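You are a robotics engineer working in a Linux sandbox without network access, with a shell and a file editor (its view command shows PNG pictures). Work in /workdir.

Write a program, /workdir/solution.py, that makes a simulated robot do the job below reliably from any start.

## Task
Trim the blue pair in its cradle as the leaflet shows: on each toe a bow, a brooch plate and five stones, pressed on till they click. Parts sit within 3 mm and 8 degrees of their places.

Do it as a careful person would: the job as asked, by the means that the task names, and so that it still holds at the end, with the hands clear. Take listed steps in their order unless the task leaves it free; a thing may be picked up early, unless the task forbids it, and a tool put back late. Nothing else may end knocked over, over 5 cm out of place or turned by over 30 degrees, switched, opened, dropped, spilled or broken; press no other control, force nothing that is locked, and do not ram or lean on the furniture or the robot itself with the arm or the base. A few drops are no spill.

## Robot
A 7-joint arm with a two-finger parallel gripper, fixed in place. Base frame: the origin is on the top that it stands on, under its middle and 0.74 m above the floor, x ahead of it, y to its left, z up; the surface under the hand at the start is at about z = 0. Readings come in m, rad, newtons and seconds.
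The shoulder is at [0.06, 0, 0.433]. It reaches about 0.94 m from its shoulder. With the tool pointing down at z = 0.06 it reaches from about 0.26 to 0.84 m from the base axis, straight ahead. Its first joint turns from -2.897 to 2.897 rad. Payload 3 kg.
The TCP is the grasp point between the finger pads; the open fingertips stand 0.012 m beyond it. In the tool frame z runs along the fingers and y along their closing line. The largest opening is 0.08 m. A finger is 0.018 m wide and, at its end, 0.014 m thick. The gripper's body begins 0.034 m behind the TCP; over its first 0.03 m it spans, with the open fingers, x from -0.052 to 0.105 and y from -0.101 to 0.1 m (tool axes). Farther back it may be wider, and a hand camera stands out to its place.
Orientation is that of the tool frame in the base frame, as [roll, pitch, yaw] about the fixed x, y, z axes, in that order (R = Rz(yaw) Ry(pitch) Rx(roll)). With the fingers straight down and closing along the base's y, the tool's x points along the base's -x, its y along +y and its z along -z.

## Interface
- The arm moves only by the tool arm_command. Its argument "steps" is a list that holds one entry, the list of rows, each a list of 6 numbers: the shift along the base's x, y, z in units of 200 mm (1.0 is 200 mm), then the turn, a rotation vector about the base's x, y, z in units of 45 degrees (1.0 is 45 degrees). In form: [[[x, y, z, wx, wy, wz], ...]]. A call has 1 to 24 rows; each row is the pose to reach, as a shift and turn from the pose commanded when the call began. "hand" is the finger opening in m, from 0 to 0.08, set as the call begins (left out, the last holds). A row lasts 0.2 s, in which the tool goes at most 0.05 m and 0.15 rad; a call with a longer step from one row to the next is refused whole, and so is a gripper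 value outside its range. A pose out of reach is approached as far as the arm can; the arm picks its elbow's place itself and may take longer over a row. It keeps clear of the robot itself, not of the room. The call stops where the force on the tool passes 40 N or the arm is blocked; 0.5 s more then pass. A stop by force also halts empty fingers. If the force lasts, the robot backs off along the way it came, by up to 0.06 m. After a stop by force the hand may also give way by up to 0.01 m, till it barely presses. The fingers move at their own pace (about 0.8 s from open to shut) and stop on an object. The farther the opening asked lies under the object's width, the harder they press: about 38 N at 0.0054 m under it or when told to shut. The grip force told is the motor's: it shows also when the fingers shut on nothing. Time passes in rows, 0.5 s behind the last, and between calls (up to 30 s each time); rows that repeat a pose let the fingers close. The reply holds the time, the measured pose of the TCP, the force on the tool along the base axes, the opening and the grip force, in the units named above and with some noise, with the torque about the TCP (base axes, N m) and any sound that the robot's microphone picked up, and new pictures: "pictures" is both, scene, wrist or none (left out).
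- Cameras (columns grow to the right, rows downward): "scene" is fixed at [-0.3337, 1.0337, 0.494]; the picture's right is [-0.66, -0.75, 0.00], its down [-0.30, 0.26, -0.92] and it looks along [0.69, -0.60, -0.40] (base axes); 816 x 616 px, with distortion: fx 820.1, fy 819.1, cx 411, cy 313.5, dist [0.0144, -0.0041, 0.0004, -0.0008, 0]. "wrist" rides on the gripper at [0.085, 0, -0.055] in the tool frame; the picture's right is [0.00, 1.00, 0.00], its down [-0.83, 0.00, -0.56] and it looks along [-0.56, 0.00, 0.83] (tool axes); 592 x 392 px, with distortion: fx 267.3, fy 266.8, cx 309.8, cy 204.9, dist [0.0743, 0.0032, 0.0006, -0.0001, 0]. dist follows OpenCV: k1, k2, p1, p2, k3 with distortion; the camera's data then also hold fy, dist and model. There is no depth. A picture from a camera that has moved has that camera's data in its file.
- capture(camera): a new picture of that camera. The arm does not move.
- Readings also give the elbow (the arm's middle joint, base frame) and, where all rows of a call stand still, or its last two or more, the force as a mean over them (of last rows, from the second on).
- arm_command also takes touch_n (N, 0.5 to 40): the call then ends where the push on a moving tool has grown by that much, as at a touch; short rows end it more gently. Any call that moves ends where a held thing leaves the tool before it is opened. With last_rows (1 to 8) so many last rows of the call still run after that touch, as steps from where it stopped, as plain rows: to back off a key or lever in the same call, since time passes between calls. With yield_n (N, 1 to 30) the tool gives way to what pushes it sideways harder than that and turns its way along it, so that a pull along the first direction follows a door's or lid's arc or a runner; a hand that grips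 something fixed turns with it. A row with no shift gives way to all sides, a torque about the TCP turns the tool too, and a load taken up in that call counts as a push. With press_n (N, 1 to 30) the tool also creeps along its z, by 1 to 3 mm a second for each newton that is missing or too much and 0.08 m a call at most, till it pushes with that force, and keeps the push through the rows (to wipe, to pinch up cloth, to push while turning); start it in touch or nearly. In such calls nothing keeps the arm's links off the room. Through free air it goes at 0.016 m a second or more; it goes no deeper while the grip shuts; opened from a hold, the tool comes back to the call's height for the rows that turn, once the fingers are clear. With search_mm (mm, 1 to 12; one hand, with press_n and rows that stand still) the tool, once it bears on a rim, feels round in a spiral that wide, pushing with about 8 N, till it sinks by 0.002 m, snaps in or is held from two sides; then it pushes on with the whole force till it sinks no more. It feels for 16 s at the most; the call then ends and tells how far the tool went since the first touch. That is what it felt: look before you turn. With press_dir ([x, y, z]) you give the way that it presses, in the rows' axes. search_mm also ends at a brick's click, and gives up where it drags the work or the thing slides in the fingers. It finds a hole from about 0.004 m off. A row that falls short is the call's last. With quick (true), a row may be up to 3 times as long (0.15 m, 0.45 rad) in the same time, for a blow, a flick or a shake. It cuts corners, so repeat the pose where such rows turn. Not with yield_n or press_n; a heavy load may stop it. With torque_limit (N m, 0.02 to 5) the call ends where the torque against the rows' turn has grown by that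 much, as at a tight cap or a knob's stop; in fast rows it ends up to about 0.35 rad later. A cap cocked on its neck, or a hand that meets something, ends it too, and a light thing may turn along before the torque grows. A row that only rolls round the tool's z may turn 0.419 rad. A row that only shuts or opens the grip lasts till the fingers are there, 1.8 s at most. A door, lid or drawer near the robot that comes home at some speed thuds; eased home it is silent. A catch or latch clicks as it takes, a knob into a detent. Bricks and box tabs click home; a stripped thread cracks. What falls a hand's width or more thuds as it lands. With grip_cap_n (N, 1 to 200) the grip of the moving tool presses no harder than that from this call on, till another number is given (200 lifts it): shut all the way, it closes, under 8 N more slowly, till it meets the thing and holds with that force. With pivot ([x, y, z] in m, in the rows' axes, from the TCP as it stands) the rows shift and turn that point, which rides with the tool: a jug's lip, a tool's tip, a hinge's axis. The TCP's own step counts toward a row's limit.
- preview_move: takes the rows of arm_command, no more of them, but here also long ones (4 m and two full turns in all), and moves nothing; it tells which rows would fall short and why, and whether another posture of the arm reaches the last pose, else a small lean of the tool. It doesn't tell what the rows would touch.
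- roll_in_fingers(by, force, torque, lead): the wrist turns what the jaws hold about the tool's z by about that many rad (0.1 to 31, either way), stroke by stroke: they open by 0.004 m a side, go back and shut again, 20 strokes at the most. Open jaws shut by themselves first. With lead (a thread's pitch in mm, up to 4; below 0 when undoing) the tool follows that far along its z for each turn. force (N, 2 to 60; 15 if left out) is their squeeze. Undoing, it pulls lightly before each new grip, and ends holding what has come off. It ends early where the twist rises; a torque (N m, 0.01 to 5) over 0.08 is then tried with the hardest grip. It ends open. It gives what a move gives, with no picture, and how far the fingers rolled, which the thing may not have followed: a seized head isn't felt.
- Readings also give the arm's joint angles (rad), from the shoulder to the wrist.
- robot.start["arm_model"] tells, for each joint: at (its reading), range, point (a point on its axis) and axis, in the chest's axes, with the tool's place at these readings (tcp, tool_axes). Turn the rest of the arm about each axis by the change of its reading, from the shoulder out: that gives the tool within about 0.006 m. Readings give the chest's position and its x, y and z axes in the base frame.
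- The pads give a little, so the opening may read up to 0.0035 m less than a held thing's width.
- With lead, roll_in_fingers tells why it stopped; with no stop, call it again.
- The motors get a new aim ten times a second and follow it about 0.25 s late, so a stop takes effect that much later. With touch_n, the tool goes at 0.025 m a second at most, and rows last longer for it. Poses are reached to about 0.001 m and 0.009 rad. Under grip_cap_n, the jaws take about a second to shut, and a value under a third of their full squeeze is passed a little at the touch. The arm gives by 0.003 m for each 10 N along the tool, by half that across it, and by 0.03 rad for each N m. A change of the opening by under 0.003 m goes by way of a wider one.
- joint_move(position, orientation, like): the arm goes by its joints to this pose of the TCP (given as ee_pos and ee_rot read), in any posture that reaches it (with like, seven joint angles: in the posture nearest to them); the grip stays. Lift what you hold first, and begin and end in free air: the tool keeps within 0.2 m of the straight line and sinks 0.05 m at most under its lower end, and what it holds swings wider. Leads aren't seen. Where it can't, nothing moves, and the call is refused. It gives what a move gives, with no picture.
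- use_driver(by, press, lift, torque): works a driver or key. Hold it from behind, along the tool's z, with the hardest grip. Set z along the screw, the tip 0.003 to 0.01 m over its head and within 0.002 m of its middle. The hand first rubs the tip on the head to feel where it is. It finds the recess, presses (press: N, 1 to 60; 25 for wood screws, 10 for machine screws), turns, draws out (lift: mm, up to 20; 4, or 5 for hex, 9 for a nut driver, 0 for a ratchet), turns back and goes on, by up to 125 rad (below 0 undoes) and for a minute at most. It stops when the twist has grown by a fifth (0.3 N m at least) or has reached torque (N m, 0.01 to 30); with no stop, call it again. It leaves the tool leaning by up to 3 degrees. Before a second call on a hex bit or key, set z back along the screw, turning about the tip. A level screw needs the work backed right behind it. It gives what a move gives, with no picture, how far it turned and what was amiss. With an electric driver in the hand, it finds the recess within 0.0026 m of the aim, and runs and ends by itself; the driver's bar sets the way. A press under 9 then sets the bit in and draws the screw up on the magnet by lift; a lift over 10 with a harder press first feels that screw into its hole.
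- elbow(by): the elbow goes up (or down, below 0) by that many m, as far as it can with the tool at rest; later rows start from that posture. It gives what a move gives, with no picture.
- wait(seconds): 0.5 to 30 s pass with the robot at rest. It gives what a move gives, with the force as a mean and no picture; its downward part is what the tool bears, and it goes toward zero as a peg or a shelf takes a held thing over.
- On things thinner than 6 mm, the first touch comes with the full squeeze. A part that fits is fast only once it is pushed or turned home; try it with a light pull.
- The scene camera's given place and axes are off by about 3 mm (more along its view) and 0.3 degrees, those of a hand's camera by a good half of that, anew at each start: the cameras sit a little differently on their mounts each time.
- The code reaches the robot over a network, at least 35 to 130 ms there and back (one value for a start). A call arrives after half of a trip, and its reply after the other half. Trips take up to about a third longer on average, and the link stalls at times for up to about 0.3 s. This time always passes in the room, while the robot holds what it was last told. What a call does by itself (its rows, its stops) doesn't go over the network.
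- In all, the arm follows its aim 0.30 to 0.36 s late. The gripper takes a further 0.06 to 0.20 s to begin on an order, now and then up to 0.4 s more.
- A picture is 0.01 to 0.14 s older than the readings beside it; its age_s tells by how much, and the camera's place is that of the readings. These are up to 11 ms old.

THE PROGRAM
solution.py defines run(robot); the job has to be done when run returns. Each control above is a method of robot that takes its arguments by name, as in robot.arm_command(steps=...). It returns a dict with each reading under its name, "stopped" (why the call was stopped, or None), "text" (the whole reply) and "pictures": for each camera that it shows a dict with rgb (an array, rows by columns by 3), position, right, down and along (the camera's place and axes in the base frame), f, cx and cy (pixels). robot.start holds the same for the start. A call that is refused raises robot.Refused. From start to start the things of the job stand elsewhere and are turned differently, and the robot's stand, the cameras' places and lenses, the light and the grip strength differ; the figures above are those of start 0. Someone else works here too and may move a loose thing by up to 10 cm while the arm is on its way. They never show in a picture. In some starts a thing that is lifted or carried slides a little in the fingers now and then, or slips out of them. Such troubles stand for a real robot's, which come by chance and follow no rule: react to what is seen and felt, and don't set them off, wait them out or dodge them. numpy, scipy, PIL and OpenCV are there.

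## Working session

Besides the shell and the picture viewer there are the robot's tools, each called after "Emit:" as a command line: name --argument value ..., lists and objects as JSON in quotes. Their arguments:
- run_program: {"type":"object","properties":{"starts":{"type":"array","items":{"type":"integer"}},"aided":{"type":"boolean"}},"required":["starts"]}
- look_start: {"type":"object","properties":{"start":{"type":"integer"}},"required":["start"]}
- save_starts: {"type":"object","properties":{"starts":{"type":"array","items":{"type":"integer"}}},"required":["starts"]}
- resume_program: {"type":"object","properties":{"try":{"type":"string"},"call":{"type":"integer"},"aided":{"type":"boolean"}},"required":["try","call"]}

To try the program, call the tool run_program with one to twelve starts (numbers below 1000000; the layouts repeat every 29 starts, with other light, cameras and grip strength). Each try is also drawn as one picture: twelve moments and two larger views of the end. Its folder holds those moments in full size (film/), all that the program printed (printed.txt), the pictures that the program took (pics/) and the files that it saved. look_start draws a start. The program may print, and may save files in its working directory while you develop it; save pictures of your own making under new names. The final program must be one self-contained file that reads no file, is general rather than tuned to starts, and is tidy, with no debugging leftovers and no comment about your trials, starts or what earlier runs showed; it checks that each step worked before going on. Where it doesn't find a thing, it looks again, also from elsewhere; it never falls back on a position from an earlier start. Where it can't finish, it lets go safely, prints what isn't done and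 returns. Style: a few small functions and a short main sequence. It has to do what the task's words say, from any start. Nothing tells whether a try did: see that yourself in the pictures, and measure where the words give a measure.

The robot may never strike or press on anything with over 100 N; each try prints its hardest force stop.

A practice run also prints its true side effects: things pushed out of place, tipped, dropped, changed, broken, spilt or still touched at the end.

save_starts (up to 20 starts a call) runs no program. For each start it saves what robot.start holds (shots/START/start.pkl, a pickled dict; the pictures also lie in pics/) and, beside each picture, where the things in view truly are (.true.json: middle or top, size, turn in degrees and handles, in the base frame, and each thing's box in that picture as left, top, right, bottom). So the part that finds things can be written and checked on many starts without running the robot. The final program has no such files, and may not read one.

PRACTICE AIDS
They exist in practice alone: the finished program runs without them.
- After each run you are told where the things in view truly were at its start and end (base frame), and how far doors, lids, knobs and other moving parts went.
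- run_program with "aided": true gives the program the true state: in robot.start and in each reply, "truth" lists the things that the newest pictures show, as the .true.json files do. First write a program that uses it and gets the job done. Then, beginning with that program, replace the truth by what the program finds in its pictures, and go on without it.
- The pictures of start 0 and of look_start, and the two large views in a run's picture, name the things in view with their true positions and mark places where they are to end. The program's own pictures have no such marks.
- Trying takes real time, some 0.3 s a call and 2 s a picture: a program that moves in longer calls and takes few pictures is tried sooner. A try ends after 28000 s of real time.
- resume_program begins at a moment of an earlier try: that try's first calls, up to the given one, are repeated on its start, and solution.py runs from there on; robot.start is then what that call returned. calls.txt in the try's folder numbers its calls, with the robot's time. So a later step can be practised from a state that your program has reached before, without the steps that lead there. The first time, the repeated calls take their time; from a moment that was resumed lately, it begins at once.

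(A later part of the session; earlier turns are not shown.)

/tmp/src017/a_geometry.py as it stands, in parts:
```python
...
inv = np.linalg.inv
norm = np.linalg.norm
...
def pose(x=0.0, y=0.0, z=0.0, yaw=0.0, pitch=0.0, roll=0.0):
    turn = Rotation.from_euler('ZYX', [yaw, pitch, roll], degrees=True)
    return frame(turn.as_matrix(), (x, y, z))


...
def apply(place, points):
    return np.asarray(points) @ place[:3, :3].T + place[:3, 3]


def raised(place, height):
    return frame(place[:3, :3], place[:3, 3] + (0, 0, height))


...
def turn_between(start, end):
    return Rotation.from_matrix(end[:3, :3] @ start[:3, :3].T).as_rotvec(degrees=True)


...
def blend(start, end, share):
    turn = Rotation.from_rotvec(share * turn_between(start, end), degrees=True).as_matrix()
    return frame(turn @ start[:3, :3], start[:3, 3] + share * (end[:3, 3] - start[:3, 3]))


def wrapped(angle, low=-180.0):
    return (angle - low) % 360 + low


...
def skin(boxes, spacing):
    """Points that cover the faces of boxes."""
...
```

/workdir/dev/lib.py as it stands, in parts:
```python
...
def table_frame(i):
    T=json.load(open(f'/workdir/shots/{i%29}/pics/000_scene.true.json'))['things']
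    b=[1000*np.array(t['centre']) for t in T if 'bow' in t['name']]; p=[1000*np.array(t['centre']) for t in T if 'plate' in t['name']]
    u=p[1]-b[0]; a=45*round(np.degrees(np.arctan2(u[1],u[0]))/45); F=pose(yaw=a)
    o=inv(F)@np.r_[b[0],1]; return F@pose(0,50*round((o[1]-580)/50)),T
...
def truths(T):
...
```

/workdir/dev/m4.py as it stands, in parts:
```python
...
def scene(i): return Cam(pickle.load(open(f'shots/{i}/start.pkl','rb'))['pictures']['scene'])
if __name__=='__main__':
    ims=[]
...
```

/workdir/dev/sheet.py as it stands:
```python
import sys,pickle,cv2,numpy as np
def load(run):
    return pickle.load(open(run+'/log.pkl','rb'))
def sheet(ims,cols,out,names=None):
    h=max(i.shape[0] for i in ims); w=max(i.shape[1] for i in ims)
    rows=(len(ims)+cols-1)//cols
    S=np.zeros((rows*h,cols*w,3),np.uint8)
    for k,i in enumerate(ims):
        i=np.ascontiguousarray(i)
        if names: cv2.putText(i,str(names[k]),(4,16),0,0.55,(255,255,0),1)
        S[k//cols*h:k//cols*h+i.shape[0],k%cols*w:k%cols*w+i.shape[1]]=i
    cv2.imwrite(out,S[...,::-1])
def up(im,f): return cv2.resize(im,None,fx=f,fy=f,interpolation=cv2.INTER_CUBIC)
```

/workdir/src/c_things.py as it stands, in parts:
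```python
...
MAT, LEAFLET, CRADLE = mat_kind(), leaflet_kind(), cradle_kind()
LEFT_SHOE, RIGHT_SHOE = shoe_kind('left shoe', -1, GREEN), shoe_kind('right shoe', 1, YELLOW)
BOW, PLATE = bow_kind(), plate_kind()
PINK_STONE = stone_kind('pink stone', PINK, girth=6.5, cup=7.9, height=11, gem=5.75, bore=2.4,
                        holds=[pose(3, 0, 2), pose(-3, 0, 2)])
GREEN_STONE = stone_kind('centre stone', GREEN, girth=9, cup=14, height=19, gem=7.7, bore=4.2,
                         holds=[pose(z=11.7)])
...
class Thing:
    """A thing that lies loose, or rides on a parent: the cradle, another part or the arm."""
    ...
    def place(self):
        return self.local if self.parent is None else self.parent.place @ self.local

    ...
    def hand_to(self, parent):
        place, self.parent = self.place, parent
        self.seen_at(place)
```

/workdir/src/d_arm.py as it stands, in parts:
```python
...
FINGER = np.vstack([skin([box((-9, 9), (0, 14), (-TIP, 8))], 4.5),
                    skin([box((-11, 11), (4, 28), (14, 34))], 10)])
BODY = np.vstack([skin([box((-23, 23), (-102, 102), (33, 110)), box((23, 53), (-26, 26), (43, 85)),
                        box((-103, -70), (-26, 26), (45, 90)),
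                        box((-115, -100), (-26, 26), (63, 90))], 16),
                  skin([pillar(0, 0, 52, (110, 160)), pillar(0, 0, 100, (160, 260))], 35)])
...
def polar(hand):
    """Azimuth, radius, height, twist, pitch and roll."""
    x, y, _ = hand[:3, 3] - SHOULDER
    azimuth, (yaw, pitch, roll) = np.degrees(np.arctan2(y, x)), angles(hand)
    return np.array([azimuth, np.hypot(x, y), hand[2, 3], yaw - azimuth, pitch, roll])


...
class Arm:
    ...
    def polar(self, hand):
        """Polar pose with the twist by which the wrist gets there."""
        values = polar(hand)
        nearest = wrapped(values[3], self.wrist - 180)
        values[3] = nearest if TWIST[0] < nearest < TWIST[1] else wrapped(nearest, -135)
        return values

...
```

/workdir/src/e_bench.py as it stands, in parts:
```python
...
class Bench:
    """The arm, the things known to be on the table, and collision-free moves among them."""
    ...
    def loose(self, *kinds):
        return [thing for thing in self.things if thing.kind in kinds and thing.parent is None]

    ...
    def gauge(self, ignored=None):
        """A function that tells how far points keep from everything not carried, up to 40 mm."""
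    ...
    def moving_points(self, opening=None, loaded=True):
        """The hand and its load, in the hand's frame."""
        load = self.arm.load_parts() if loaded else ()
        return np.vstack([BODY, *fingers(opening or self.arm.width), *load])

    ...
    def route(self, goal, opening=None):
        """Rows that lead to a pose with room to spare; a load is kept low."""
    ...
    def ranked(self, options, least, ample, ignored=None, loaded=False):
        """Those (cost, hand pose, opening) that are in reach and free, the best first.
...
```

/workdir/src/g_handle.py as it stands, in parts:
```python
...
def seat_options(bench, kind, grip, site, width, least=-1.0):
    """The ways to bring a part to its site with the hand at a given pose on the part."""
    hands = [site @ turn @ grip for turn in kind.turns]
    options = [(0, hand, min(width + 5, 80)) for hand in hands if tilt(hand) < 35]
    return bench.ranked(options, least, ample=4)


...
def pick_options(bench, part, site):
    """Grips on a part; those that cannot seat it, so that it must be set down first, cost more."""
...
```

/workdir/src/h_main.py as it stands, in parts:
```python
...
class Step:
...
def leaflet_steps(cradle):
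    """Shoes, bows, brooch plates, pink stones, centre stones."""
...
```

```bash
cd /workdir && cat src/g_handle.py src/h_main.py; cat dev/log.py dev/b.sh dev/o.sh
```

```text
# ---------------------------------------------------------------- handling parts

LEANS = (0, 8, -8, 15, -15, 22, -22, 32, 45)
NUDGES = ((0, 0), (0.3, 1.1), (0.3, -1.1), (1.5, 0), (-1.5, 0), (0, 2.2), (0, -2.2), (0.3, 0))


def grip_at(tips, lean):
    """The hand's pose with its fingertips at a pose, leaning about their closing line."""
    hand = pose(pitch=lean)
    contact, lowest = apply(hand, [(np.clip(lean / 4, -9, 9), 0, -TIP), (9 * np.sign(lean), 0, -TIP)])
    return tips @ pose(-contact[0], 0, -lowest[2]) @ hand


def seat_options(bench, kind, grip, site, width, least=-1.0):
    """The ways to bring a part to its site with the hand at a given pose on the part."""
    hands = [site @ turn @ grip for turn in kind.turns]
    options = [(0, hand, min(width + 5, 80)) for hand in hands if tilt(hand) < 35]
    return bench.ranked(options, least, ample=4)


def uprighting_lean(held):
    """The hand's lean in which what it holds stands most upright."""
    return min(range(-22, 46), key=lambda lean: tilt(pose(pitch=lean) @ held))


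def pick_options(bench, part, site):
    """Grips on a part; those that cannot seat it, so that it must be set down first, cost more."""
    kind, place, options = part.kind, part.place, []
    upright, holds, turns = bool(tilt(place) < 20), list(kind.holds), kind.turns
    if kind in STONES:
        holds = holds * upright + [(1, pose(x, 0, 1.8), holds[0][2]) for x in (0, 3, -3)]
    if not upright:
        lowest = apply(place, skin(kind.solid, 3))[:, 2].min()
        place = pose(*part.middle[:2], lowest, np.degrees(np.arctan2(place[1, 2], place[0, 2])))
        turns = [pose(), pose(yaw=180)] if tilt(part.place) < 135 else turns
    for (cost, tips, width), lean in product(holds, LEANS[:1] if kind in SHOES else LEANS):
        grip = grip_at(tips, lean)
        seating = upright and next(seat_options(bench, kind, grip, site, width, 0.3), None)
        for turn, (slack, haste) in product(turns, ((15, 0), (7, 2))):
            hand = place @ turn @ grip
            onward = seating[0] if seating else 20
            if not upright:
                held = inv(hand) @ part.place
                onward = tilt(pose(pitch=uprighting_lean(held)) @ held) / 2
            options.append((cost + haste + abs(lean) / 5 + onward, hand, min(width + slack, 80)))
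    return options


def let_go(bench):
    """Open the fingers, and leave what they held where it is."""
    arm = bench.arm
    arm.ease()
    arm.grip(min(80, arm.width + 10))
    arm.load.hand_to(None)
    arm.load = None


def see_load(arm, reach):
    """How the held part sits in the hand's frame by the latest picture."""
    part = arm.load
    seeming = part.place @ arm.load_bias
    grip = inv(seeming) @ arm.place
    pivot = pose(*grip[:3, 3], heading(grip))
    slack = (0.6, 1, 3) if part.kind in STONES else (3, 1, 3, 1, 4, 0.5)
    place, quality = fit(moved(part.kind.shape, inv(pivot)), seeming @ pivot,
                         [arm.view(blanked=False)], slack, reach)
    if quality < 0.3:
        raise Setback(f'the {part.kind.name} is not between the fingers as it should be')
    return inv(arm.place) @ place @ inv(pivot) @ inv(arm.load_bias)


def check_load(arm):
    """Follow the held part if it has slid since it was gripped; tells whether it has."""
    part = arm.load
    local = see_load(arm, 5)
    points = part.kind.shape[:, :3]
    slid = norm(apply(local, points) - apply(part.local, points), axis=1).mean()
    if slid > 0.7 + part.kind.radius / 80:
        part.local = local
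    return part.local is local


def pick(bench, part, site):
    arm = bench.arm
    ranked = bench.ranked(pick_options(bench, part, site), least=0.3, ample=5, ignored=part)
    hand, opening = bench.choose(ranked, f'grip the {part.kind.name}')
    hover = raised(hand, 12 + 0.25 * part.kind.radius + 8 * (part.kind is GREEN_STONE))
    bench.go(hover, opening)
    arm.home_in(hover)
    if not arm.feel_to(hand, 4, stride=4):
        arm.ease()
        if arm.place[2, 3] > hand[2, 3] + 2:
            raise Setback(f'the fingers met something above the {part.kind.name}')
    arm.grip(0, picture=True)
    if not 4 < opening - arm.width < 19.5:
        arm.grip(opening)
        raise Setback(f'the fingers did not close on the {part.kind.name}')
    miss = inv(arm.place) @ hand
    part.local = pose(miss[0, 3], 0, miss[2, 3], pitch=angles(miss)[1]) @ inv(hand) @ part.place
    part.parent, arm.load, arm.load_bias = arm, part, pose()
    if tilt(part.place) < 20:
        arm.load_bias = inv(part.local) @ see_load(arm, 4)
    arm.rise(25)


def set_down(bench):
    """Stand what the hand holds on a free spot of the mat, as upright as it can."""
    arm, part, mat = bench.arm, bench.arm.load, bench.loose(MAT)[0].place
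    points, middle = bench.moving_points(), apply(inv(arm.place), part.middle)
    lean, options = uprighting_lean(part.local), []
    for yaw in range(0, 360, 30):
        hand = pose(yaw=yaw, pitch=lean)
        hand[:3, 3] = *-apply(hand, middle)[:2], MAT_TOP + 3 - apply(hand, points)[:, 2].min()
        reach = np.abs(apply(hand, np.vstack(arm.load_parts()))[:, :2]).max(0) + 25
        for spot in plan_grid(mat, (190, 486) - reach, 35).reshape(-1, 3):
            there = pose(*spot, heading(mat)) @ hand
            cost = abs(polar(there)[1] - 470) / 40 + apart(there, arm.place) / 200
            options.append((cost, there, arm.width + 10))
    hand, _ = bench.choose(bench.ranked(options, 1.5, 30, loaded=True), 'set a part down')
    bench.go(raised(hand, 12))
    arm.feel_to(raised(hand, -8), 2)
    let_go(bench)
    arm.rise(40)
    yaw = heading(part.place) if tilt(part.place) < 45 else 0
    part.local = pose(*part.place[:2, 3], MAT_TOP, yaw)


def lodge(arm, kind, hand):
    """Lower a shoe between its pegs and into its socket, feeling about if it bears beside them."""
    for nudge in NUDGES:
        if any(nudge):
            arm.rise(hand[2, 3] + kind.travel + 3 - arm.aim[2, 3])
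            arm.travel([raised(hand @ pose(*nudge), kind.travel + 3)])
        arm.feel_to(raised(hand @ pose(*nudge), -5), 2)
        if arm.place[2, 3] < hand[2, 3] + 3:
            return
    raise Setback(f'the {kind.name} did not go into the cradle')


def press_on(arm, kind, hand):
    """Go down onto post or pin, feel round for it if the part bears beside it, and push."""
    def proud():
        return arm.place[2, 3] - hand[2, 3]

    def home():
        return arm.clicked if kind in STONES else proud() < 1.5

    arm.clicked = False
    arm.feel_to(raised(hand, -6), 2.5)
    if not home():
        arm.press(5)
    if not home() and proud() > kind.travel - 2.5:
        arm.press(kind.push, search_mm=3)
    if not home():
        arm.press(kind.push)
    if not home() or proud() > 3:
        raise Setback(f'the {kind.name} did not go home')


def seat(bench, site):
    """Bring the held part to its site, press it home and let go."""
    arm, kind = bench.arm, bench.arm.load.kind
    for _ in range(3):
        ranked = seat_options(bench, kind, inv(arm.load.local), site, arm.width)
        hand, _ = bench.choose(ranked, f'seat the {kind.name}')
        hover = raised(hand, kind.travel + 6)
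        bench.go(hover, picture=True)
        if not check_load(arm):
            break
    arm.home_in(hover)
    (lodge if kind in SHOES else press_on)(arm, kind, hand)
    let_go(bench)
# ---------------------------------------------------------------- the job

ATTEMPTS = 9


@dataclass(eq=False)
class Step:
    name: str
    kind: Kind
    host: object = None     # the step whose part this one's goes on
    slot: np.ndarray = None
    part: Thing = None


def leaflet_steps(cradle):
    """Shoes, bows, brooch plates, pink stones, centre stones."""
    shoes = [Step(kind.name, kind, cradle, pose(-57.5, y, 18))
             for kind, y in zip(SHOES, (-55.8, 55.8))]
    bows = [Step(f'bow on the {shoe.name}', BOW, shoe, pose(z=45)) for shoe in shoes]
    plates = [Step(f'brooch plate on the {bow.host.name}', PLATE, bow, pose(z=6)) for bow in bows]
    stones = [Step(f'{kind.name} on the {plate.host.host.name}', kind, plate, pose(x, y, 3))
              for kind, places in ((PINK_STONE, PINS), (GREEN_STONE, [(0, 0)]))
              for plate in plates for x, y in places]
    return shoes + bows + plates + stones


def fetch(bench, kind, site):
    """End with a part of a kind in a grip that can seat it."""
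    arm = bench.arm
    for _ in range(4):
        if arm.load is None:
            pick(bench, locate(bench, kind), site)
        if next(seat_options(bench, kind, inv(arm.load.local), site, arm.width), None):
            return
        set_down(bench)
    raise Setback(f'the {kind.name} could not be gripped upright')


def misplacement(kind, site, place):
    """Distance and turn of a pose from a site, in shares of what is put up with."""
    turned = min(norm(turn_between(site @ turn, place)) for turn in kind.turns)
    most = (3.2, 2.3) if kind in SHOES else (2.8, 30 if kind in STONES else 7)
    return max(norm(site[:3, 3] - place[:3, 3]) / most[0], turned / most[1])


def verify_shoe(bench, shoe, cradle, slot):
    """The pose of a shoe that was let go of, if it stands in its place."""
    bench.arm.rise(90)
    views = shoe_views(bench, shoe.place)
    place, quality = fit_shoe(views, shoe.kind, shoe.place)
    check_host(bench, cradle, views)
    site = cradle.place @ slot
    if quality > 0.4 and misplacement(shoe.kind, site, place) < 1:
        return fit(shoe.kind.shape, site, views, (3, 3, 0, 2), 4)[0]
    return None


def verify_trimming(bench, part, host, slot):
    """The pose of a trimming that was let go of, if a first or second look shows it in its place."""
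    kind = part.kind
    turn = min(kind.turns, key=lambda turn: norm(turn_between(host.place @ slot @ turn, part.place)))
    bench.arm.rise(50, picture=True)
    for again in (False, True):
        view = bench.look(part.middle, CLOSE, 15) if again else bench.arm.view()
        if again:
            with suppress(Setback):
                check_host(bench, host, [view])
        site = host.place @ slot @ turn
        place, quality = fit(kind.shape, site, [view], (2, 2, 0, 5), 4)
        if quality > 0.4 and misplacement(kind, site, place) < 1:
            return site if kind in STONES else place
    return None


def do_step(bench, step, attempt):
    arm, host = bench.arm, step.host.part
    if arm.load and (attempt % 2 == 0 or step.kind in SHOES):
        set_down(bench)
    if attempt and not arm.load:
        survey(bench, closely=attempt % 3 == 0)
    inspect(bench, host)
    fetch(bench, step.kind, host.place @ step.slot)
    part = arm.load
    seat(bench, host.place @ step.slot)
    place = (verify_shoe if step.kind in SHOES else verify_trimming)(bench, part, host, step.slot)
    if place is None:
        raise Setback(f'the {step.kind.name} does not sit in its place')
    part.parent = host
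    part.seen_at(place)
    step.part = part


def recover(bench):
    """Get clear of whatever the hand has met, and note a part that it has lost."""
    arm = bench.arm
    arm.ease()
    if arm.lost_load:
        part, arm.load = arm.load, None
        part.hand_to(None)
        part.local[2, 3] = bench.floor(part.middle, trimmings=True)
    arm.follow(straight(arm.aim, raised(arm.aim, 25), 8))
    if not arm.load:
        bench.withdraw()


def retire(bench, attempt):
    if bench.arm.load:
        set_down(bench)
    bench.withdraw()


def persist(bench, action, *arguments):
    """Try something until it works; tells whether it has."""
    troubles = Setback, bench.arm.robot.Refused
    for attempt in range(ATTEMPTS):
        try:
            action(bench, *arguments, attempt)
            return True
        except troubles as trouble:
            print(f'Setback: {trouble}')
        with suppress(*troubles):
            recover(bench)
    return False


def run(robot):
    bench, cradle = Bench(robot), Step('cradle', CRADLE)
    steps = leaflet_steps(cradle)
    if persist(bench, explore):
        cradle.part = bench.loose(CRADLE)[0]
        for step in steps:
            if not persist(bench, do_step, step):
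                break
    persist(bench, retire)
    undone = [step.name for step in steps if step.part is None]
    print('Not done: ' + ', '.join(undone) if undone else 'Both shoes are trimmed.')




# ---- dev logging
import pickle as _pk, sys as _sys, time as _time, functools as _ft
_out = None; _tap = None
def _say(*a):
    _out.write(f"[{len(_tap.log)-1} {_tap.log[-1][2].get('t', 0):.0f}] " + ' '.join(str(x) for x in a) + '\n'); _out.flush()
def _six(p): return np.round(np.r_[p[:3, 3], angles(p)], 1).tolist()
class _Tap:
    def __init__(s, robot):
        s._r = robot; s.start = robot.start; s.Refused = robot.Refused; s.log = [('start', {}, s._slim(robot.start))]; s.n = 0
    @staticmethod
    def _slim(r):
        r = dict(r); P = r.get('pictures') or {}
        r['pictures'] = {k: dict(p, rgb=cv2.imencode('.png', p['rgb'])[1]) for k, p in P.items()}
        if 'truth' in r: r['text'] = '\n'.join(l for l in r['text'].split('\n') if not l.startswith('truth'))
        return r
    def __getattr__(s, name):
        def call(**kw):
            r = getattr(s._r, name)(**kw); s.log.append((name, kw, s._slim(r)))
            if name == 'arm_command':
                x = [l[:110] for l in r['text'].split('\n') if l.startswith(('heard', 'the tool went', 'out of reach'))]
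                if r['stopped'] or x or 'press_n' in kw: _say('    .', (r['stopped'] or '')[:70], x, 'z', round(1000 * r['ee_pos'][2], 1), 'F', r['wrist_force'], 'w', r['grip_width'])
            elif name == 'preview_move' and 'fall short' in r['text']: _say('    preview', r['text'][:100].replace('\n', ' '))
            elif name in ('joint_move', 'elbow'): _say('   ', name, s.log[-2][2].get('joint angles'), r['joint angles'])
            return r
        return call
def _trace(name, show):
    f = globals()[name]
    @_ft.wraps(f)
    def g(*a, **k):
        t = _time.process_time()
        try: r = f(*a, **k)
        except Setback as e:
            if not getattr(e, 'said', 0): _say('SETBACK in', name, e); e.said = 1
            raise
        m = show(r, *a, **k)
        if m is not None: _say(name, m, f'({_time.process_time()-t:.0f}s)' if _time.process_time() - t > 2 else '')
        return r
    globals()[name] = g
def _things(b, *a): return '; '.join(f'{t.kind.name[:5]} {np.round(t.place[:3,3]).astype(int).tolist()} {heading(t.place):.0f} s{t.score:.2f}' for t in b.things[1:] if t.parent is None and t.score > 0.36)
_depth = [0]
_fit = fit
def fit(shape, place, views, slack, *a, **k):
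    r = _fit(shape, place, views, slack, *a, **k); who = _sys._getframe(1).f_code.co_name
    _tap.log[-1][1].setdefault('fits', []).append((who, shape.astype(np.float32), place, r[0], r[1], views[-1].eye))
    if who not in ('sightings', 'examine_small'): _say('   fit', who, _six(inv(place) @ r[0]), f'q{r[1]:.2f}')
    return r
_trace('take_stock', lambda r, b, v: _things(b))
_trace('calibrate', lambda r, b: _six(b.arm.mount))
_trace('sightings', lambda r, *a: [(t.kind.name[:5], np.round(t.middle, 1).tolist(), round(tilt(t.place)), round(float(t.score), 2)) for t in r])
_trace('locate', lambda r, b, k: (k.name, _six(r.place)))
_trace('pick', lambda r, b, p, s: (_six(inv(p.local)), 'w', round(b.arm.width, 1), 'polar', np.round(b.arm.polar(b.arm.place)).tolist(), 'grip', b.arm.reply['grip_force']))
_trace('check_load', lambda r, a: ('SLID', _six(inv(a.load.local))) if r else None)
for _n in ('verify_shoe', 'verify_trimming'): _trace(_n, lambda r, b, p, h, s: 'FAILED' if r is None else _six(inv(h.place) @ r))
_trace('set_down', lambda r, b: _six(b.arm.place))
_trace('seat', lambda r, b, s: (_six(s), 'hand', _six(b.arm.place), 'twist', round(b.arm.wrist)))
_trace('do_step', lambda r, b, s, a: 'DONE ' + s.name)
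_trace('explore', lambda r, b, a: 'DONE'); _trace('recover', lambda r, b: ''); _trace('survey', lambda r, b, **k: None)
_run = run
def run(robot):
    global _out, _tap
    _out = open('out.txt', 'w'); _tap = _Tap(robot)
    globals()['print'] = lambda *a: _say('PRINT', *a) if str(a[0]).startswith('Setback') else _sys.stdout.write(' '.join(map(str, a))[:70] + '\n')
    try: _run(_tap)
    finally:
        _pk.dump(_tap.log, open('tap.pkl', 'wb')); print('cpu', round(_time.process_time()), 'calls', len(_tap.log))
cd /workdir; cat src/[a-z]_*.py "$@" > solution.py; python3 -m py_compile solution.py && python3 -m pyflakes solution.py 2>/dev/null; rm -rf __pycache__
# usage: o.sh run start [from-call] [to-call]  - compact log
awk -v a=${3:-0} -v b=${4:-99999} '{n=substr($1,2)+0; if(n>=a&&n<=b)print}' /workdir/runs/$1_start$2/out.txt | grep -v -e 'fit find' -e 'fit take_stock' -e 'fit calibrate' -e PRINT -e '^\[[0-9 ]*\] recover' | sed -e 's/stopped in row [0-9]*: the force on the tool changed by as much as wa[a-z ]*/touch /' -e 's/, /,/g' | cut -c1-${W:-170}
```

```bash
cd /workdir && cat dev/lib.py; ls dev runs
```

```text
import sys,glob,pickle,json,time
sys.path.insert(0,'/workdir/dev')
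from sheet import sheet,up,load
exec(''.join(open(f).read() for f in sorted(glob.glob('/workdir/src/[a-z]_*.py'))))
np.set_printoptions(precision=1,suppress=True,linewidth=200)
def six(p): return np.r_[p[:3,3],angles(p)]
def draw(view,items,f=1,gain=1.0):
    im=np.ascontiguousarray(np.clip(up(view.rgb,f)*gain,0,255).astype(np.uint8))
    for shape,place in items:
        eye = apply(inv(place), view.eye[:3, 3])
        points = silhouette(shape, eye)
        for u in (view.project(apply(place,points))+0.5)*f-0.5:
            if abs(u).max()<5000: cv2.circle(im,(int(u[0]*16),int(u[1]*16)),16,(0,255,255),-1,cv2.LINE_AA,4)
    return im
def table_frame(i):
    T=json.load(open(f'/workdir/shots/{i%29}/pics/000_scene.true.json'))['things']
    b=[1000*np.array(t['centre']) for t in T if 'bow' in t['name']]; p=[1000*np.array(t['centre']) for t in T if 'plate' in t['name']]
    u=p[1]-b[0]; a=45*round(np.degrees(np.arctan2(u[1],u[0]))/45); F=pose(yaw=a)
    o=inv(F)@np.r_[b[0],1]; return F@pose(0,50*round((o[1]-580)/50)),T
class Rec:
    def __init__(s,run):
        s.log=pickle.load(open(f'/workdir/runs/{run}/tap.pkl','rb')); s.start=s.full(s.log[0][2]); s.arm=Arm(s); s.truth=s.start.get('truth')
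    def full(s,r):
        r=dict(r); r['pictures']={k:dict(p,rgb=cv2.imdecode(p['rgb'],1)) for k,p in r['pictures'].items()}; return r
    def view(s,k):
        r=s.full(s.log[k][2]); s.arm.note(r); v=View(r['pictures']['wrist'],s.arm.place@s.arm.mount); v.hand=s.arm.place; v.k=k; v.kw=s.log[k][1]; return v
    def tagged(s,t): return [s.view(k) for k,l in enumerate(s.log) if l[1].get('tag')==t]
    def shots(s): return [k for k,l in enumerate(s.log) if k and 'wrist' in l[2]['pictures']]
R10=['010_start%d'%i for i in (30,32,42,44,54,57,55,37)]
def truths(T):
    out=[]
    for t in T:
        c = 1000*np.array(t['centre']); z = 1000*t['foot_top_z'][0]
        if 'cradle' in t['name']: out.append(Thing(CRADLE, pose(c[0], c[1], 9, t['yaw']+90)))
        elif 'shoe' in t['name']: out.append(Thing(LEFT_SHOE if 'left' in t['name'] else RIGHT_SHOE, pose(c[0], c[1], z, t['yaw']-90) @ pose(-56)))
        elif 'bow' in t['name']: out.append(Thing(BOW, pose(c[0], c[1], z, t['yaw']+90)))
        elif 'plate' in t['name']: out.append(Thing(PLATE, pose(c[0], c[1], z, t['yaw'])))
        else: out.append(Thing(PINK_STONE if 'pink' in t['name'] else GREEN_STONE, pose(c[0], c[1], z)))
    return out
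def err(kind,P,TT):
    t=min((t for t in TT if t.kind is kind),key=lambda t:apart(t.place,P)); e=six(inv(t.place)@P); e[3]=wrapped(e[3],-kind.symmetry/2)%kind.symmetry if 0 else (e[3]+kind.symmetry/2)%kind.symmetry-kind.symmetry/2; return e
def calib(r,verbose=False):
    TT=truths(r.truth); c=[t for t in TT if t.kind is CRADLE][0]
    vs=r.tagged('cradle'); m0=r.arm.mount
    P,q=fit(CRADLE.shape,c.place@pose(2,-2,0,0.5),vs,(5,5,1,2),6,mount_slack=(3,3,3,0.3,0.3,0.3))
    P,q=fit(CRADLE.shape,P,vs,(5,5,1,2),2,mount_slack=(3,3,3,0.3,0.3,0.3))
    r.arm.mount=inv(vs[-1].hand)@vs[-1].eye
    if verbose: print('calib',six(inv(m0)@r.arm.mount).round(2).tolist(),'cradle err',err(CRADLE,P,TT).round(2).tolist(),round(q,2))
    return TT
def crop(v,items,at,half=45,f=4,gain=1.3):
    im=draw(v,items,f,gain); u=(v.project(np.asarray(at)[None])[0]*f).astype(int)
    im=cv2.copyMakeBorder(im,*(half*f,)*4,cv2.BORDER_CONSTANT); u=np.clip(u,0,np.array(v.rgb.shape[1::-1])*f-1)
    return im[u[1]:u[1]+2*half*f,u[0]:u[0]+2*half*f]
def show(run,ks=None,f=1,cols=3,out='v/a.png',box=None,gain=1.0):
    r=Rec(run); ims=[]; names=[]
    for k in (ks if ks is not None else r.shots()):
        v=r.view(k); fits=r.log[k][1].get('fits',[])
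        if fits: v.eye=fits[-1][5]
        im=draw(v,[(x[1].astype(float),x[3]) for x in fits if x[4]>0.55 or x[0]!='sightings'],f,gain)
        if box: im=im[int(box[1]*f):int(box[3]*f),int(box[0]*f):int(box[2]*f)]
        ims.append(im); names.append(k)
    sheet(ims,cols,out,names)
dev:
b.sh
base.py
cam.py
e1.py
e10.py
e2.py
e3.py
e4.py
e5.py
e6.py
e7.py
e8.py
e9.py
fit0.py
j.py
lib.py
log.py
m004.npy
m1.py
m2.py
m3.py
m4.py
m5.py
m6.py
o.sh
s1.py
s2.py
s3.py
s4.py
sheet.py
t1.py
t10.py
t11.py
t2.py
t3.py
t4.py
t5.py
t6.py
t7.py
t8.py
t9.py
u1.py
u2.py
u3.py
u4.py
u5.py
u6.py
u7.py
u8.py
w1.py
w2.py
w3.py
w4.py
w5.py
w6.py

runs:
003_start7
004_start7
005_start22
005_start36
005_start7
006_start22
007_start22
008_start1
008_start13
009_start7
010_start30
010_start32
010_start37
010_start42
010_start44
010_start54
010_start55
010_start57
011_start42
012_start29
012_start30
012_start36
012_start51
013_start30
015_start29
015_start30
015_start33
015_start36
016_start29
016_start30
016_start33
016_start36
017_start29
017_start30
017_start33
017_start34
017_start35
017_start36
018_start35
019_start35
020_start33
```

```bash
cd /workdir && cat > dev/x1.py <<'E'
import sys; sys.path.insert(0,'/workdir/dev')
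from lib import *
rng=np.random.default_rng(0)
def mk(i):
    st=pickle.load(open(f'/workdir/shots/{i}/start.pkl','rb'))
    class R: pass
    r=R(); r.start=st; b=Bench(r)
    F,T=table_frame(i)
    b.things+= [Thing(MAT,F@pose(345,224)@pose(yaw=0)),Thing(LEAFLET,F@pose(545,438))]+truths(T)
    return b,F
def steps(b,path):
    P=[b.arm.aim]+path
    return max(norm(p[:3,3]-q[:3,3]) for p,q in zip(P,P[1:])), max(np.radians(norm(turn_between(p,q))) for p,q in zip(P,P[1:]))
def worst(b,path):
    c=b.gauge(); pts=b.moving_points(); P=[b.arm.aim]+path
    return min(c(apply(blend(p,q,s),pts)) for p,q in zip(P,P[1:]) for s in (0.25,0.5,0.75,1))
def put(b,h):
    b.arm.aim=b.arm.place=h; b.arm.wrist=wrapped(polar(h)[3],-135)
if __name__=='__main__':
  for i in map(int,sys.argv[1:]):
    b,F=mk(i); cr=b.loose(CRADLE)[0]; cst=Step('c',CRADLE); cst.part=cr
    out=[]
    for s in leaflet_steps(cst):
        part=b.loose(s.kind)[0]; site=s.host.part.place@s.slot; t=time.time()
        try:
            _,hand,op=next(b.ranked(pick_options(b,part,site),0.3,5,ignored=part))
        except StopIteration: print(i,s.name,'NO GRIP'); break
        t1=time.time(); b.arm.width=80
        hover=raised(hand,12 + 0.25 * part.kind.radius + 8 * (part.kind is GREEN_STONE))
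        p=b.route(hover,op); s1=steps(b,p); b.arm.width=op; w1=worst(b,p); n1=len(p)
        put(b,hand); b.arm.width=op-15 ; part.hand_to(b.arm); b.arm.load=part; put(b,raised(hand,25))
        o=next(seat_options(b,s.kind,inv(part.local),site,b.arm.width),None)
        if o is None: print(i,s.name,'NO SEAT'); break
        t2=time.time(); hv=raised(o[1],s.kind.travel+6); p=b.route(hv); t3=time.time(); s2=steps(b,p); w2=worst(b,p)
        print(i,s.name[:14],f'opt {t1-t:.1f}s | go n{n1} {s1[0]:.0f} {s1[1]:.2f} clr {w1:.0f} | carry n{len(p)} {s2[0]:.0f} {s2[1]:.2f} clr {w2:.0f} zmax {max(h[2,3] for h in p):.0f} {t3-t2:.1f}s')
        put(b,hv); q=b.route(hv); assert len(q), 'empty'
        part.parent=s.host.part; part.local=s.slot; s.part=part; b.arm.load=None; put(b,raised(o[1],50))
E
(python3 dev/x1.py 1 > /tmp/a.txt 2>&1 &  python3 dev/x1.py 7 > /tmp/b.txt 2>&1; wait); cat /tmp/a.txt /tmp/b.txt
```

```text
1 left shoe opt 0.0s | go n29 36 0.11 clr 14 | carry n52 31 0.13 clr 6 zmax 176 27.3s
1 right shoe opt 0.0s | go n14 40 0.01 clr 13 | carry n12 36 0.01 clr 6 zmax 103 3.0s
1 bow on the lef opt 0.2s | go n17 40 0.13 clr 17 | carry n14 35 0.01 clr 6 zmax 134 3.7s
1 bow on the rig opt 0.2s | go n12 36 0.01 clr 17 | carry n15 37 0.00 clr 6 zmax 134 6.7s
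1 brooch plate o opt 0.5s | go n15 36 0.00 clr 12 | carry n11 36 0.01 clr 6 zmax 116 2.8s
1 brooch plate o opt 0.6s | go n11 35 0.01 clr 12 | carry n15 36 0.00 clr 6 zmax 131 9.0s
1 pink stone on  opt 3.7s | go n13 34 0.13 clr 8 | carry n9 34 0.05 clr 6 zmax 123 2.0s
1 pink stone on  opt 4.7s | go n14 36 0.03 clr 8 | carry n15 33 0.13 clr 4 zmax 123 5.2s
1 pink stone on  opt 7.0s | go n22 31 0.13 clr 7 | carry n12 30 0.13 clr 4 zmax 123 6.6s
1 pink stone on  opt 5.6s | go n13 40 0.10 clr 4 | carry n15 39 0.13 clr 4 zmax 178 10.4s
1 pink stone on  opt 3.3s | go n13 36 0.03 clr 8 | carry n19 37 0.10 clr 6 zmax 140 11.2s
1 pink stone on  opt 12.3s | go n19 36 0.13 clr 1 | carry n15 39 0.01 clr 1 zmax 206 12.8s
1 pink stone on  opt 5.8s | go n21 40 0.13 clr 8 | carry n12 38 0.07 clr 4 zmax 140 5.9s
1 pink stone on  opt 6.0s | go n17 39 0.04 clr 8 | carry n19 36 0.07 clr 4 zmax 140 12.1s
1 centre stone o opt 4.3s | go n17 35 0.09 clr 15 | carry n15 39 0.07 clr 2 zmax 202 11.1s
Traceback (most recent call last):
  File "/workdir/dev/x1.py", line 24, in <module>
    part=b.loose(s.kind)[0]; site=s.host.part.place@s.slot; t=time.time()
         ~~~~~~~~~~~~~~~^^^
IndexError: list index out of range
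7 left shoe opt 0.0s | go n19 35 0.00 clr 11 | carry n14 40 0.00 clr 6 zmax 196 4.1s
7 right shoe opt 0.0s | go n9 40 0.01 clr 13 | carry n16 38 0.00 clr 6 zmax 221 7.1s
7 bow on the lef opt 0.2s | go n16 38 0.13 clr 17 | carry n17 38 0.04 clr 6 zmax 134 2.8s
7 bow on the rig opt 0.2s | go n18 35 0.00 clr 17 | carry n12 36 0.02 clr 6 zmax 120 1.6s
7 brooch plate o opt 0.4s | go n12 36 0.02 clr 12 | carry n16 39 0.01 clr 6 zmax 148 3.4s
7 brooch plate o opt 0.5s | go n18 38 0.01 clr 12 | carry n13 37 0.02 clr 6 zmax 116 2.0s
7 pink stone on  opt 2.9s | go n9 36 0.04 clr 8 | carry n12 40 0.09 clr 6 zmax 140 3.4s
7 pink stone on  opt 4.0s | go n13 38 0.08 clr 8 | carry n12 39 0.07 clr 4 zmax 140 3.5s
7 pink stone on  opt 4.1s | go n15 37 0.03 clr 8 | carry n17 35 0.13 clr 6 zmax 178 7.4s
7 pink stone on  opt 4.2s | go n16 37 0.03 clr 7 | carry n19 30 0.13 clr 4 zmax 178 10.2s
7 pink stone on the right shoe NO GRIP
```

```bash
cd /workdir && cat > /tmp/p.py <<'E'
import sys; sys.path.insert(0,'/workdir/dev')
from x1 import *
print(len(BODY),len(FINGER),[len(np.vstack([skin([bl],4+k.radius/8) for bl in k.solid])) for k in (LEFT_SHOE,BOW,PLATE,PINK_STONE)])
b,F=mk(7)
for t in b.things: print(t.kind.name,six(t.place),polar(t.place)[1].round())
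E
python3 /tmp/p.py; python3 -c "
import json
for t in json.load(open('/workdir/shots/7/pics/000_scene.true.json'))['things']: print(t['name'],t['centre'])"|head -30
```

```text
582 158 [366, 140, 226, 56]
table and robot stand [0. 0. 0. 0. 0. 0.] 60.0
mat [345. 224.   0.   0.   0.   0.] 362.0
leaflet [545. 438.   0.   0.   0.   0.] 654.0
cradle [375. 220.   9.   0.   0.   0.] 384.0
left shoe [ 313. -115.    9.    0.    0.    0.] 278.0
right shoe [312.   0.   9.   0.   0.   0.] 252.0
bow [230. 580.  21.   0.   0.   0.] 604.0
brooch plate [373. 580.  21. -90.   0.   0.] 659.0
bow [298. 580.  21.   0.   0.   0.] 627.0
brooch plate [447. 580.  21. -90.   0.   0.] 697.0
pink stone [244. 436.   9.   0.   0.   0.] 473.0
pink stone [186. 432.   9.   0.   0.   0.] 450.0
pink stone [468. 474.   9.   0.   0.   0.] 625.0
pink stone [430. 396.   9.   0.   0.   0.] 542.0
centre stone [473. 408.   9.   0.   0.   0.] 581.0
pink stone [494. 366.   9.   0.   0.   0.] 568.0
pink stone [186. 270.   9.   0.   0.   0.] 298.0
pink stone [298. 366.   9.   0.   0.   0.] 437.0
pink stone [220. 658.   9.   0.   0.   0.] 677.0
shoe cradle [0.375, 0.22, 0.027]
blue left shoe [0.369, -0.115, 0.063]
blue right shoe [0.368, 0.0, 0.063]
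white bow [0.23, 0.58, 0.024]
gold brooch plate [0.373, 0.58, 0.025]
white bow [0.298, 0.58, 0.024]
gold brooch plate [0.447, 0.58, 0.025]
pink stone [0.244, 0.436, 0.015]
pink stone [0.186, 0.432, 0.015]
pink stone [0.468, 0.474, 0.015]
pink stone [0.43, 0.396, 0.015]
green centre stone [0.473, 0.408, 0.018]
pink stone [0.494, 0.366, 0.015]
pink stone [0.186, 0.27, 0.015]
pink stone [0.298, 0.366, 0.015]
pink stone [0.22, 0.658, 0.015]
```

```bash
cd /workdir && for f in dev/u[4-8].py; do echo "== $f"; head -c 1500 $f; done
```

```text
== dev/u4.py
exec(open('/workdir/dev/lib.py').read())
def plate_shape(p):
    c,r,fl,low,z=p
    lobe = outline(arc(c, c, z, r, -90, 180, 18), GOLD, 2, side=(0, -low), closed=False)
    flank = outline([(fl, -4.5, z), (fl, 4.5, z)], GOLD, 2, side=(0, -low), closed=False)
    return np.vstack([moved(np.vstack([lobe, flank]), pose(yaw=yaw)) for yaw in range(0, 360, 90)])
data=[]; tags=set()
for run in R10:
    r=Rec(run); TT=calib(r)
    for k,l in enumerate(r.log):
        tags.add(l[1].get('tag'))
        if 'plate' in str(l[1].get('tag')):
            v=r.view(k)
            for t in TT:
                if t.kind is PLATE and fit(PLATE.shape,t.place,[v],(2,2,0,8),2.5)[1]>0.5: data.append((run,k,v,t.place))
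print(len(data),tags)
def cost(p,verbose=False):
    S=plate_shape(p); tot=[]; dz=[]
    for run,k,v,P in data:
        Q,q=fit(S,P,[v],(2,2,0,8),2.5); tot.append(q)
        if verbose:
            Z,qz=fit(S,P,[v],(2,2,3,8),2.5); dz.append(round(Z[2,3]-P[2,3],1))
    if verbose: print(np.round(tot,2).tolist(),dz)
    return np.mean(tot)
p=np.array([12,7.5,12,3,3.]); best=cost(p,True); print(best)
for it in range(2):
    for i in range(len(p)-1):
        for d in (0.3,-0.3,0.15,-0.15)[(0 if it<1 else 2):]:
            q=p.copy(); q[i]+=d*(2 if i in(3,) else 1); c=cost(q)
            if c>best: p,best=q,c
    print(p.tolist(),best)
cost(p,True)
== dev/u5.py
exec(open('/workdir/dev/lib.py').read())
# gather (view, left-shoe-frame pose, mirror) from logged shoe fits
data=[]
for run in ('015_start29','015_start30','016_start29','016_start30','016_start33','016_start36','015_start33'):
    r=Rec(run); S=r.shots()
    for i,k in enumerate(S):
        fits=r.log[k][1].get('fits',[])
        f=[x for x in fits if x[0] in('measure_shoe','check_host') and len(x[1])in(len(LEFT_SHOE.shape),len(RIGHT_SHOE.shape)) and x[4]>0.62]
        if not f: continue
        x=max(f,key=lambda x:x[4]+0.05*(tilt(x[3])<1e-3)); left=abs(x[1][:,6:9]-GREEN).sum(1).min()<1e-3
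        v=r.view(k); mount=inv(v.hand)@x[5]; v.eye=x[5]; data.append((v,x[3],left,run,k))
        if x[0]=='measure_shoe': v=r.view(S[i-1]); v.eye=v.hand@mount; data.append((v,x[3],left,run,v.k))
print(len(data)); pickle.dump(data,open('/tmp/shoes.pkl','wb'))
r=Rec('016_start33'); v=r.view(31); x=r.log[31][1]['fits'][0]; v.eye=x[5]
r.arm.note(r.full(r.log[31][2])); 
hold=pose(85.6,-3.5,33.3); P=v.hand@pose(yaw=-0.8)@inv(hold)
px=np.array([(205,370),(175,345),(157,305),(153,270),(165,240),(190,212),(230,185),(280,161),(330,148),(380,144),(430,152),(480,172),(520,197),(550,228),(565,262),(560,300),(535,335),(490,365)],float)
px=(px+(150,0))/1.6
K=np.array([[v.focal[0],0,v.centre[0]],[0,v.focal[1],v.centre[1]],[0,0,1]])
n=cv2.undistortPoints(px[:,None],K,np.array(v.lens))[:,0]; E=inv(P)@v.eye; rays=np.c_[n,np.ones(len(n))]@E[:3,:3].T
maps=[]
for w,Q,left,*_ in data:
    b=(w.rgb[...,2]-w.rg== dev/u6.py
exec(open('/workdir/dev/lib.py').read())
from scipy.optimize import least_squares
data=[list(d) for d in pickle.load(open('/tmp/shoes.pkl','rb'))]
hand_views=[]
for run,k in (('016_start33',31),('016_start36',34),('016_start29',35),('016_start30',33),('016_start30',60),('016_start30',155)):
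    r=Rec(run); v=r.view(k); x=r.log[k][1]['fits'][0]; v.eye=x[5]; left=k<50
    hold=pose(86,-3.5 if left else 3.5,32.5); hand_views.append([v,v.hand@pose(yaw=-0.8 if left else 0.8)@inv(hold),left,run,k])
C=np.array([(50.4,-32.8,22.5),(40,-32.7,26.5),(30.9,-29.1,31.8),(21,-21,37.8),(14.5,-11,41.8),(11.8,0,43),(13.7,11.8,42.8),(21.3,22.7,38.8),(35.4,31.1,31.2),(45.4,31.9,26.2)])
def throat(C,left,spacing=3.):
    c=C if left else (C*(1,-1,1))[::-1]
    return outline(c,BLUE,spacing,closed=False)
def full(C,left,vamp=True):
    S=(LEFT_SHOE if left else RIGHT_SHOE).shape
    if not vamp: S=S[np.abs(S[:,6:9]-BLUE).sum(1)>1e-3]
    return np.vstack([S,throat(C,left)])
print(throat(C,True)[:3])
for it in range(4):
    for d in hand_views: d[1],q=fit(full(C,d[2],False),d[1],[d[0]],(2,2,1,1,1,0.5),3); print(d[3:],six(inv(d[1])@d[0].hand),round(q,2))
    obs=[]
    for v,P,left,*_ in data+hand_views:
        c=C if left else C*(1,-1,1)
        for j in range(len(C)-1):
            ends=c[j:j+2] if left else c[j:j+2][::-1]
            S=outline(ends,BLUE,3.,closed=False); pts,pix,nor,_=find_edges(v,S,P,2.5 if it<2 else 1.2)
            t=(pts-c[j])@(c[j+1]-c[j])/norm(c[j+1]-c[j])**2
            if== dev/u7.py
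exec(open('/workdir/dev/lib.py').read())
def wire(v,P,boxes,f):
    im=np.ascontiguousarray(np.clip(up(v.rgb,f)*1.5,0,255).astype(np.uint8))
    for b in boxes:
        c=np.array(list(product((-1,1),repeat=3)))*b[3:6]+b[:3]; u=((v.project(apply(P,c))+0.5)*f).astype(int)
        for i in range(8):
            for j in (1,2,4):
                if not i&j: cv2.line(im,tuple(u[i]),tuple(u[i|j]),(0,255,255),1)
    return im
r=Rec('015_start29'); ims=[]
B=[box((85,112),(-26,26),(0,56)),box((112,140),(-30,30),(0,76)),box((140,165),(-29,29),(0,94)),box((165,182),(-23,23),(0,108))]
cands=[]
for k in r.shots():
    if k<175: continue
    v=r.view(k); fits=r.log[k][1].get('fits')
    if not fits: continue
    v.eye=fits[-1][5]
    for P in (pose(315,265,27,1),pose(315,376,27,1)):
        e=apply(inv(P),v.eye[:3,3]); u=v.project(apply(P,np.array([[150,0,80.]])))[0]
        if 40<u[0]<550 and 40<u[1]<330: cands.append((abs(e[1])/abs(e[2]-80),k,v,P,u))
cands.sort(key=lambda c:-c[0])
for c,k,v,P,u in cands[:3]:
    im=cv2.copyMakeBorder(wire(v,P,B,3),*(330,)*4,0); x,y=(u*3).astype(int); ims.append(im[y:y+660,x:x+660])
for s in (7,0):
    st=pickle.load(open(f'shots/{s}/start.pkl','rb')); v=View(st['pictures']['scene']); TT=truths(json.load(open(f'shots/{s}/pics/000_scene.true.json'))['things'])
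    P=[t for t in TT if t.kind is RIGHT_SHOE][0].place; u=v.project(apply(P,np.array([[120,0,60.]])))[0]
    im=cv2.copyMakeBorder(wire(v,P,B,5),*(330,)*4,0); x,y=(u*5).astype(int); ims.append(im[y:== dev/u8.py
exec(open('/workdir/dev/lib.py').read())
# reach model against logged joint angles; held-shoe fit repeatability
for run,ks in (('016_start36',(74,77,79)),('016_start29',(56,59,60))):
    r=Rec(run)
    for k in ks:
        r.arm.note(r.full(r.log[k][2])); h=r.arm.place; w=wrist_point(h); s=norm(w)
        f=np.degrees(np.arccos(w[2]/s)+np.arccos((s*s+FOREARM**2-UPPER_ARM**2)/(2*s*FOREARM)))+12.1; lean=np.degrees(np.arcsin(h[:2,2]@w[:2]/norm(w[:2])))
        print(k,round(s),round(180+lean-f,1),np.degrees(r.log[k][2]['joint angles'][5]).round(1),overreach(h))
for run,ks,kind in (('016_start33',(31,34,36,46,48),LEFT_SHOE),('016_start29',(35,39,41),LEFT_SHOE),('016_start30',(33,38,40),LEFT_SHOE),('016_start30',(104,109,112,122,125),RIGHT_SHOE),('016_start30',(155,159,162,172,175),RIGHT_SHOE)):
    r=Rec(run); a=r.arm
    for k in ks:
        v=r.view(k); a.mount=inv(v.hand)@r.log[k][1]['fits'][0][5]; a.reply=r.full(r.log[k][2])
        if k==ks[0]:
            a.load=Thing(kind,inv(grip_at(kind.holds[0][1],0)),a); a.load_bias=pose(); a.load_bias=inv(a.load.local)@see_load(a,4); print(run,'bias',six(a.load_bias))
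        else: print('  ',k,six(inv(a.load.local)@see_load(a,6)))
```

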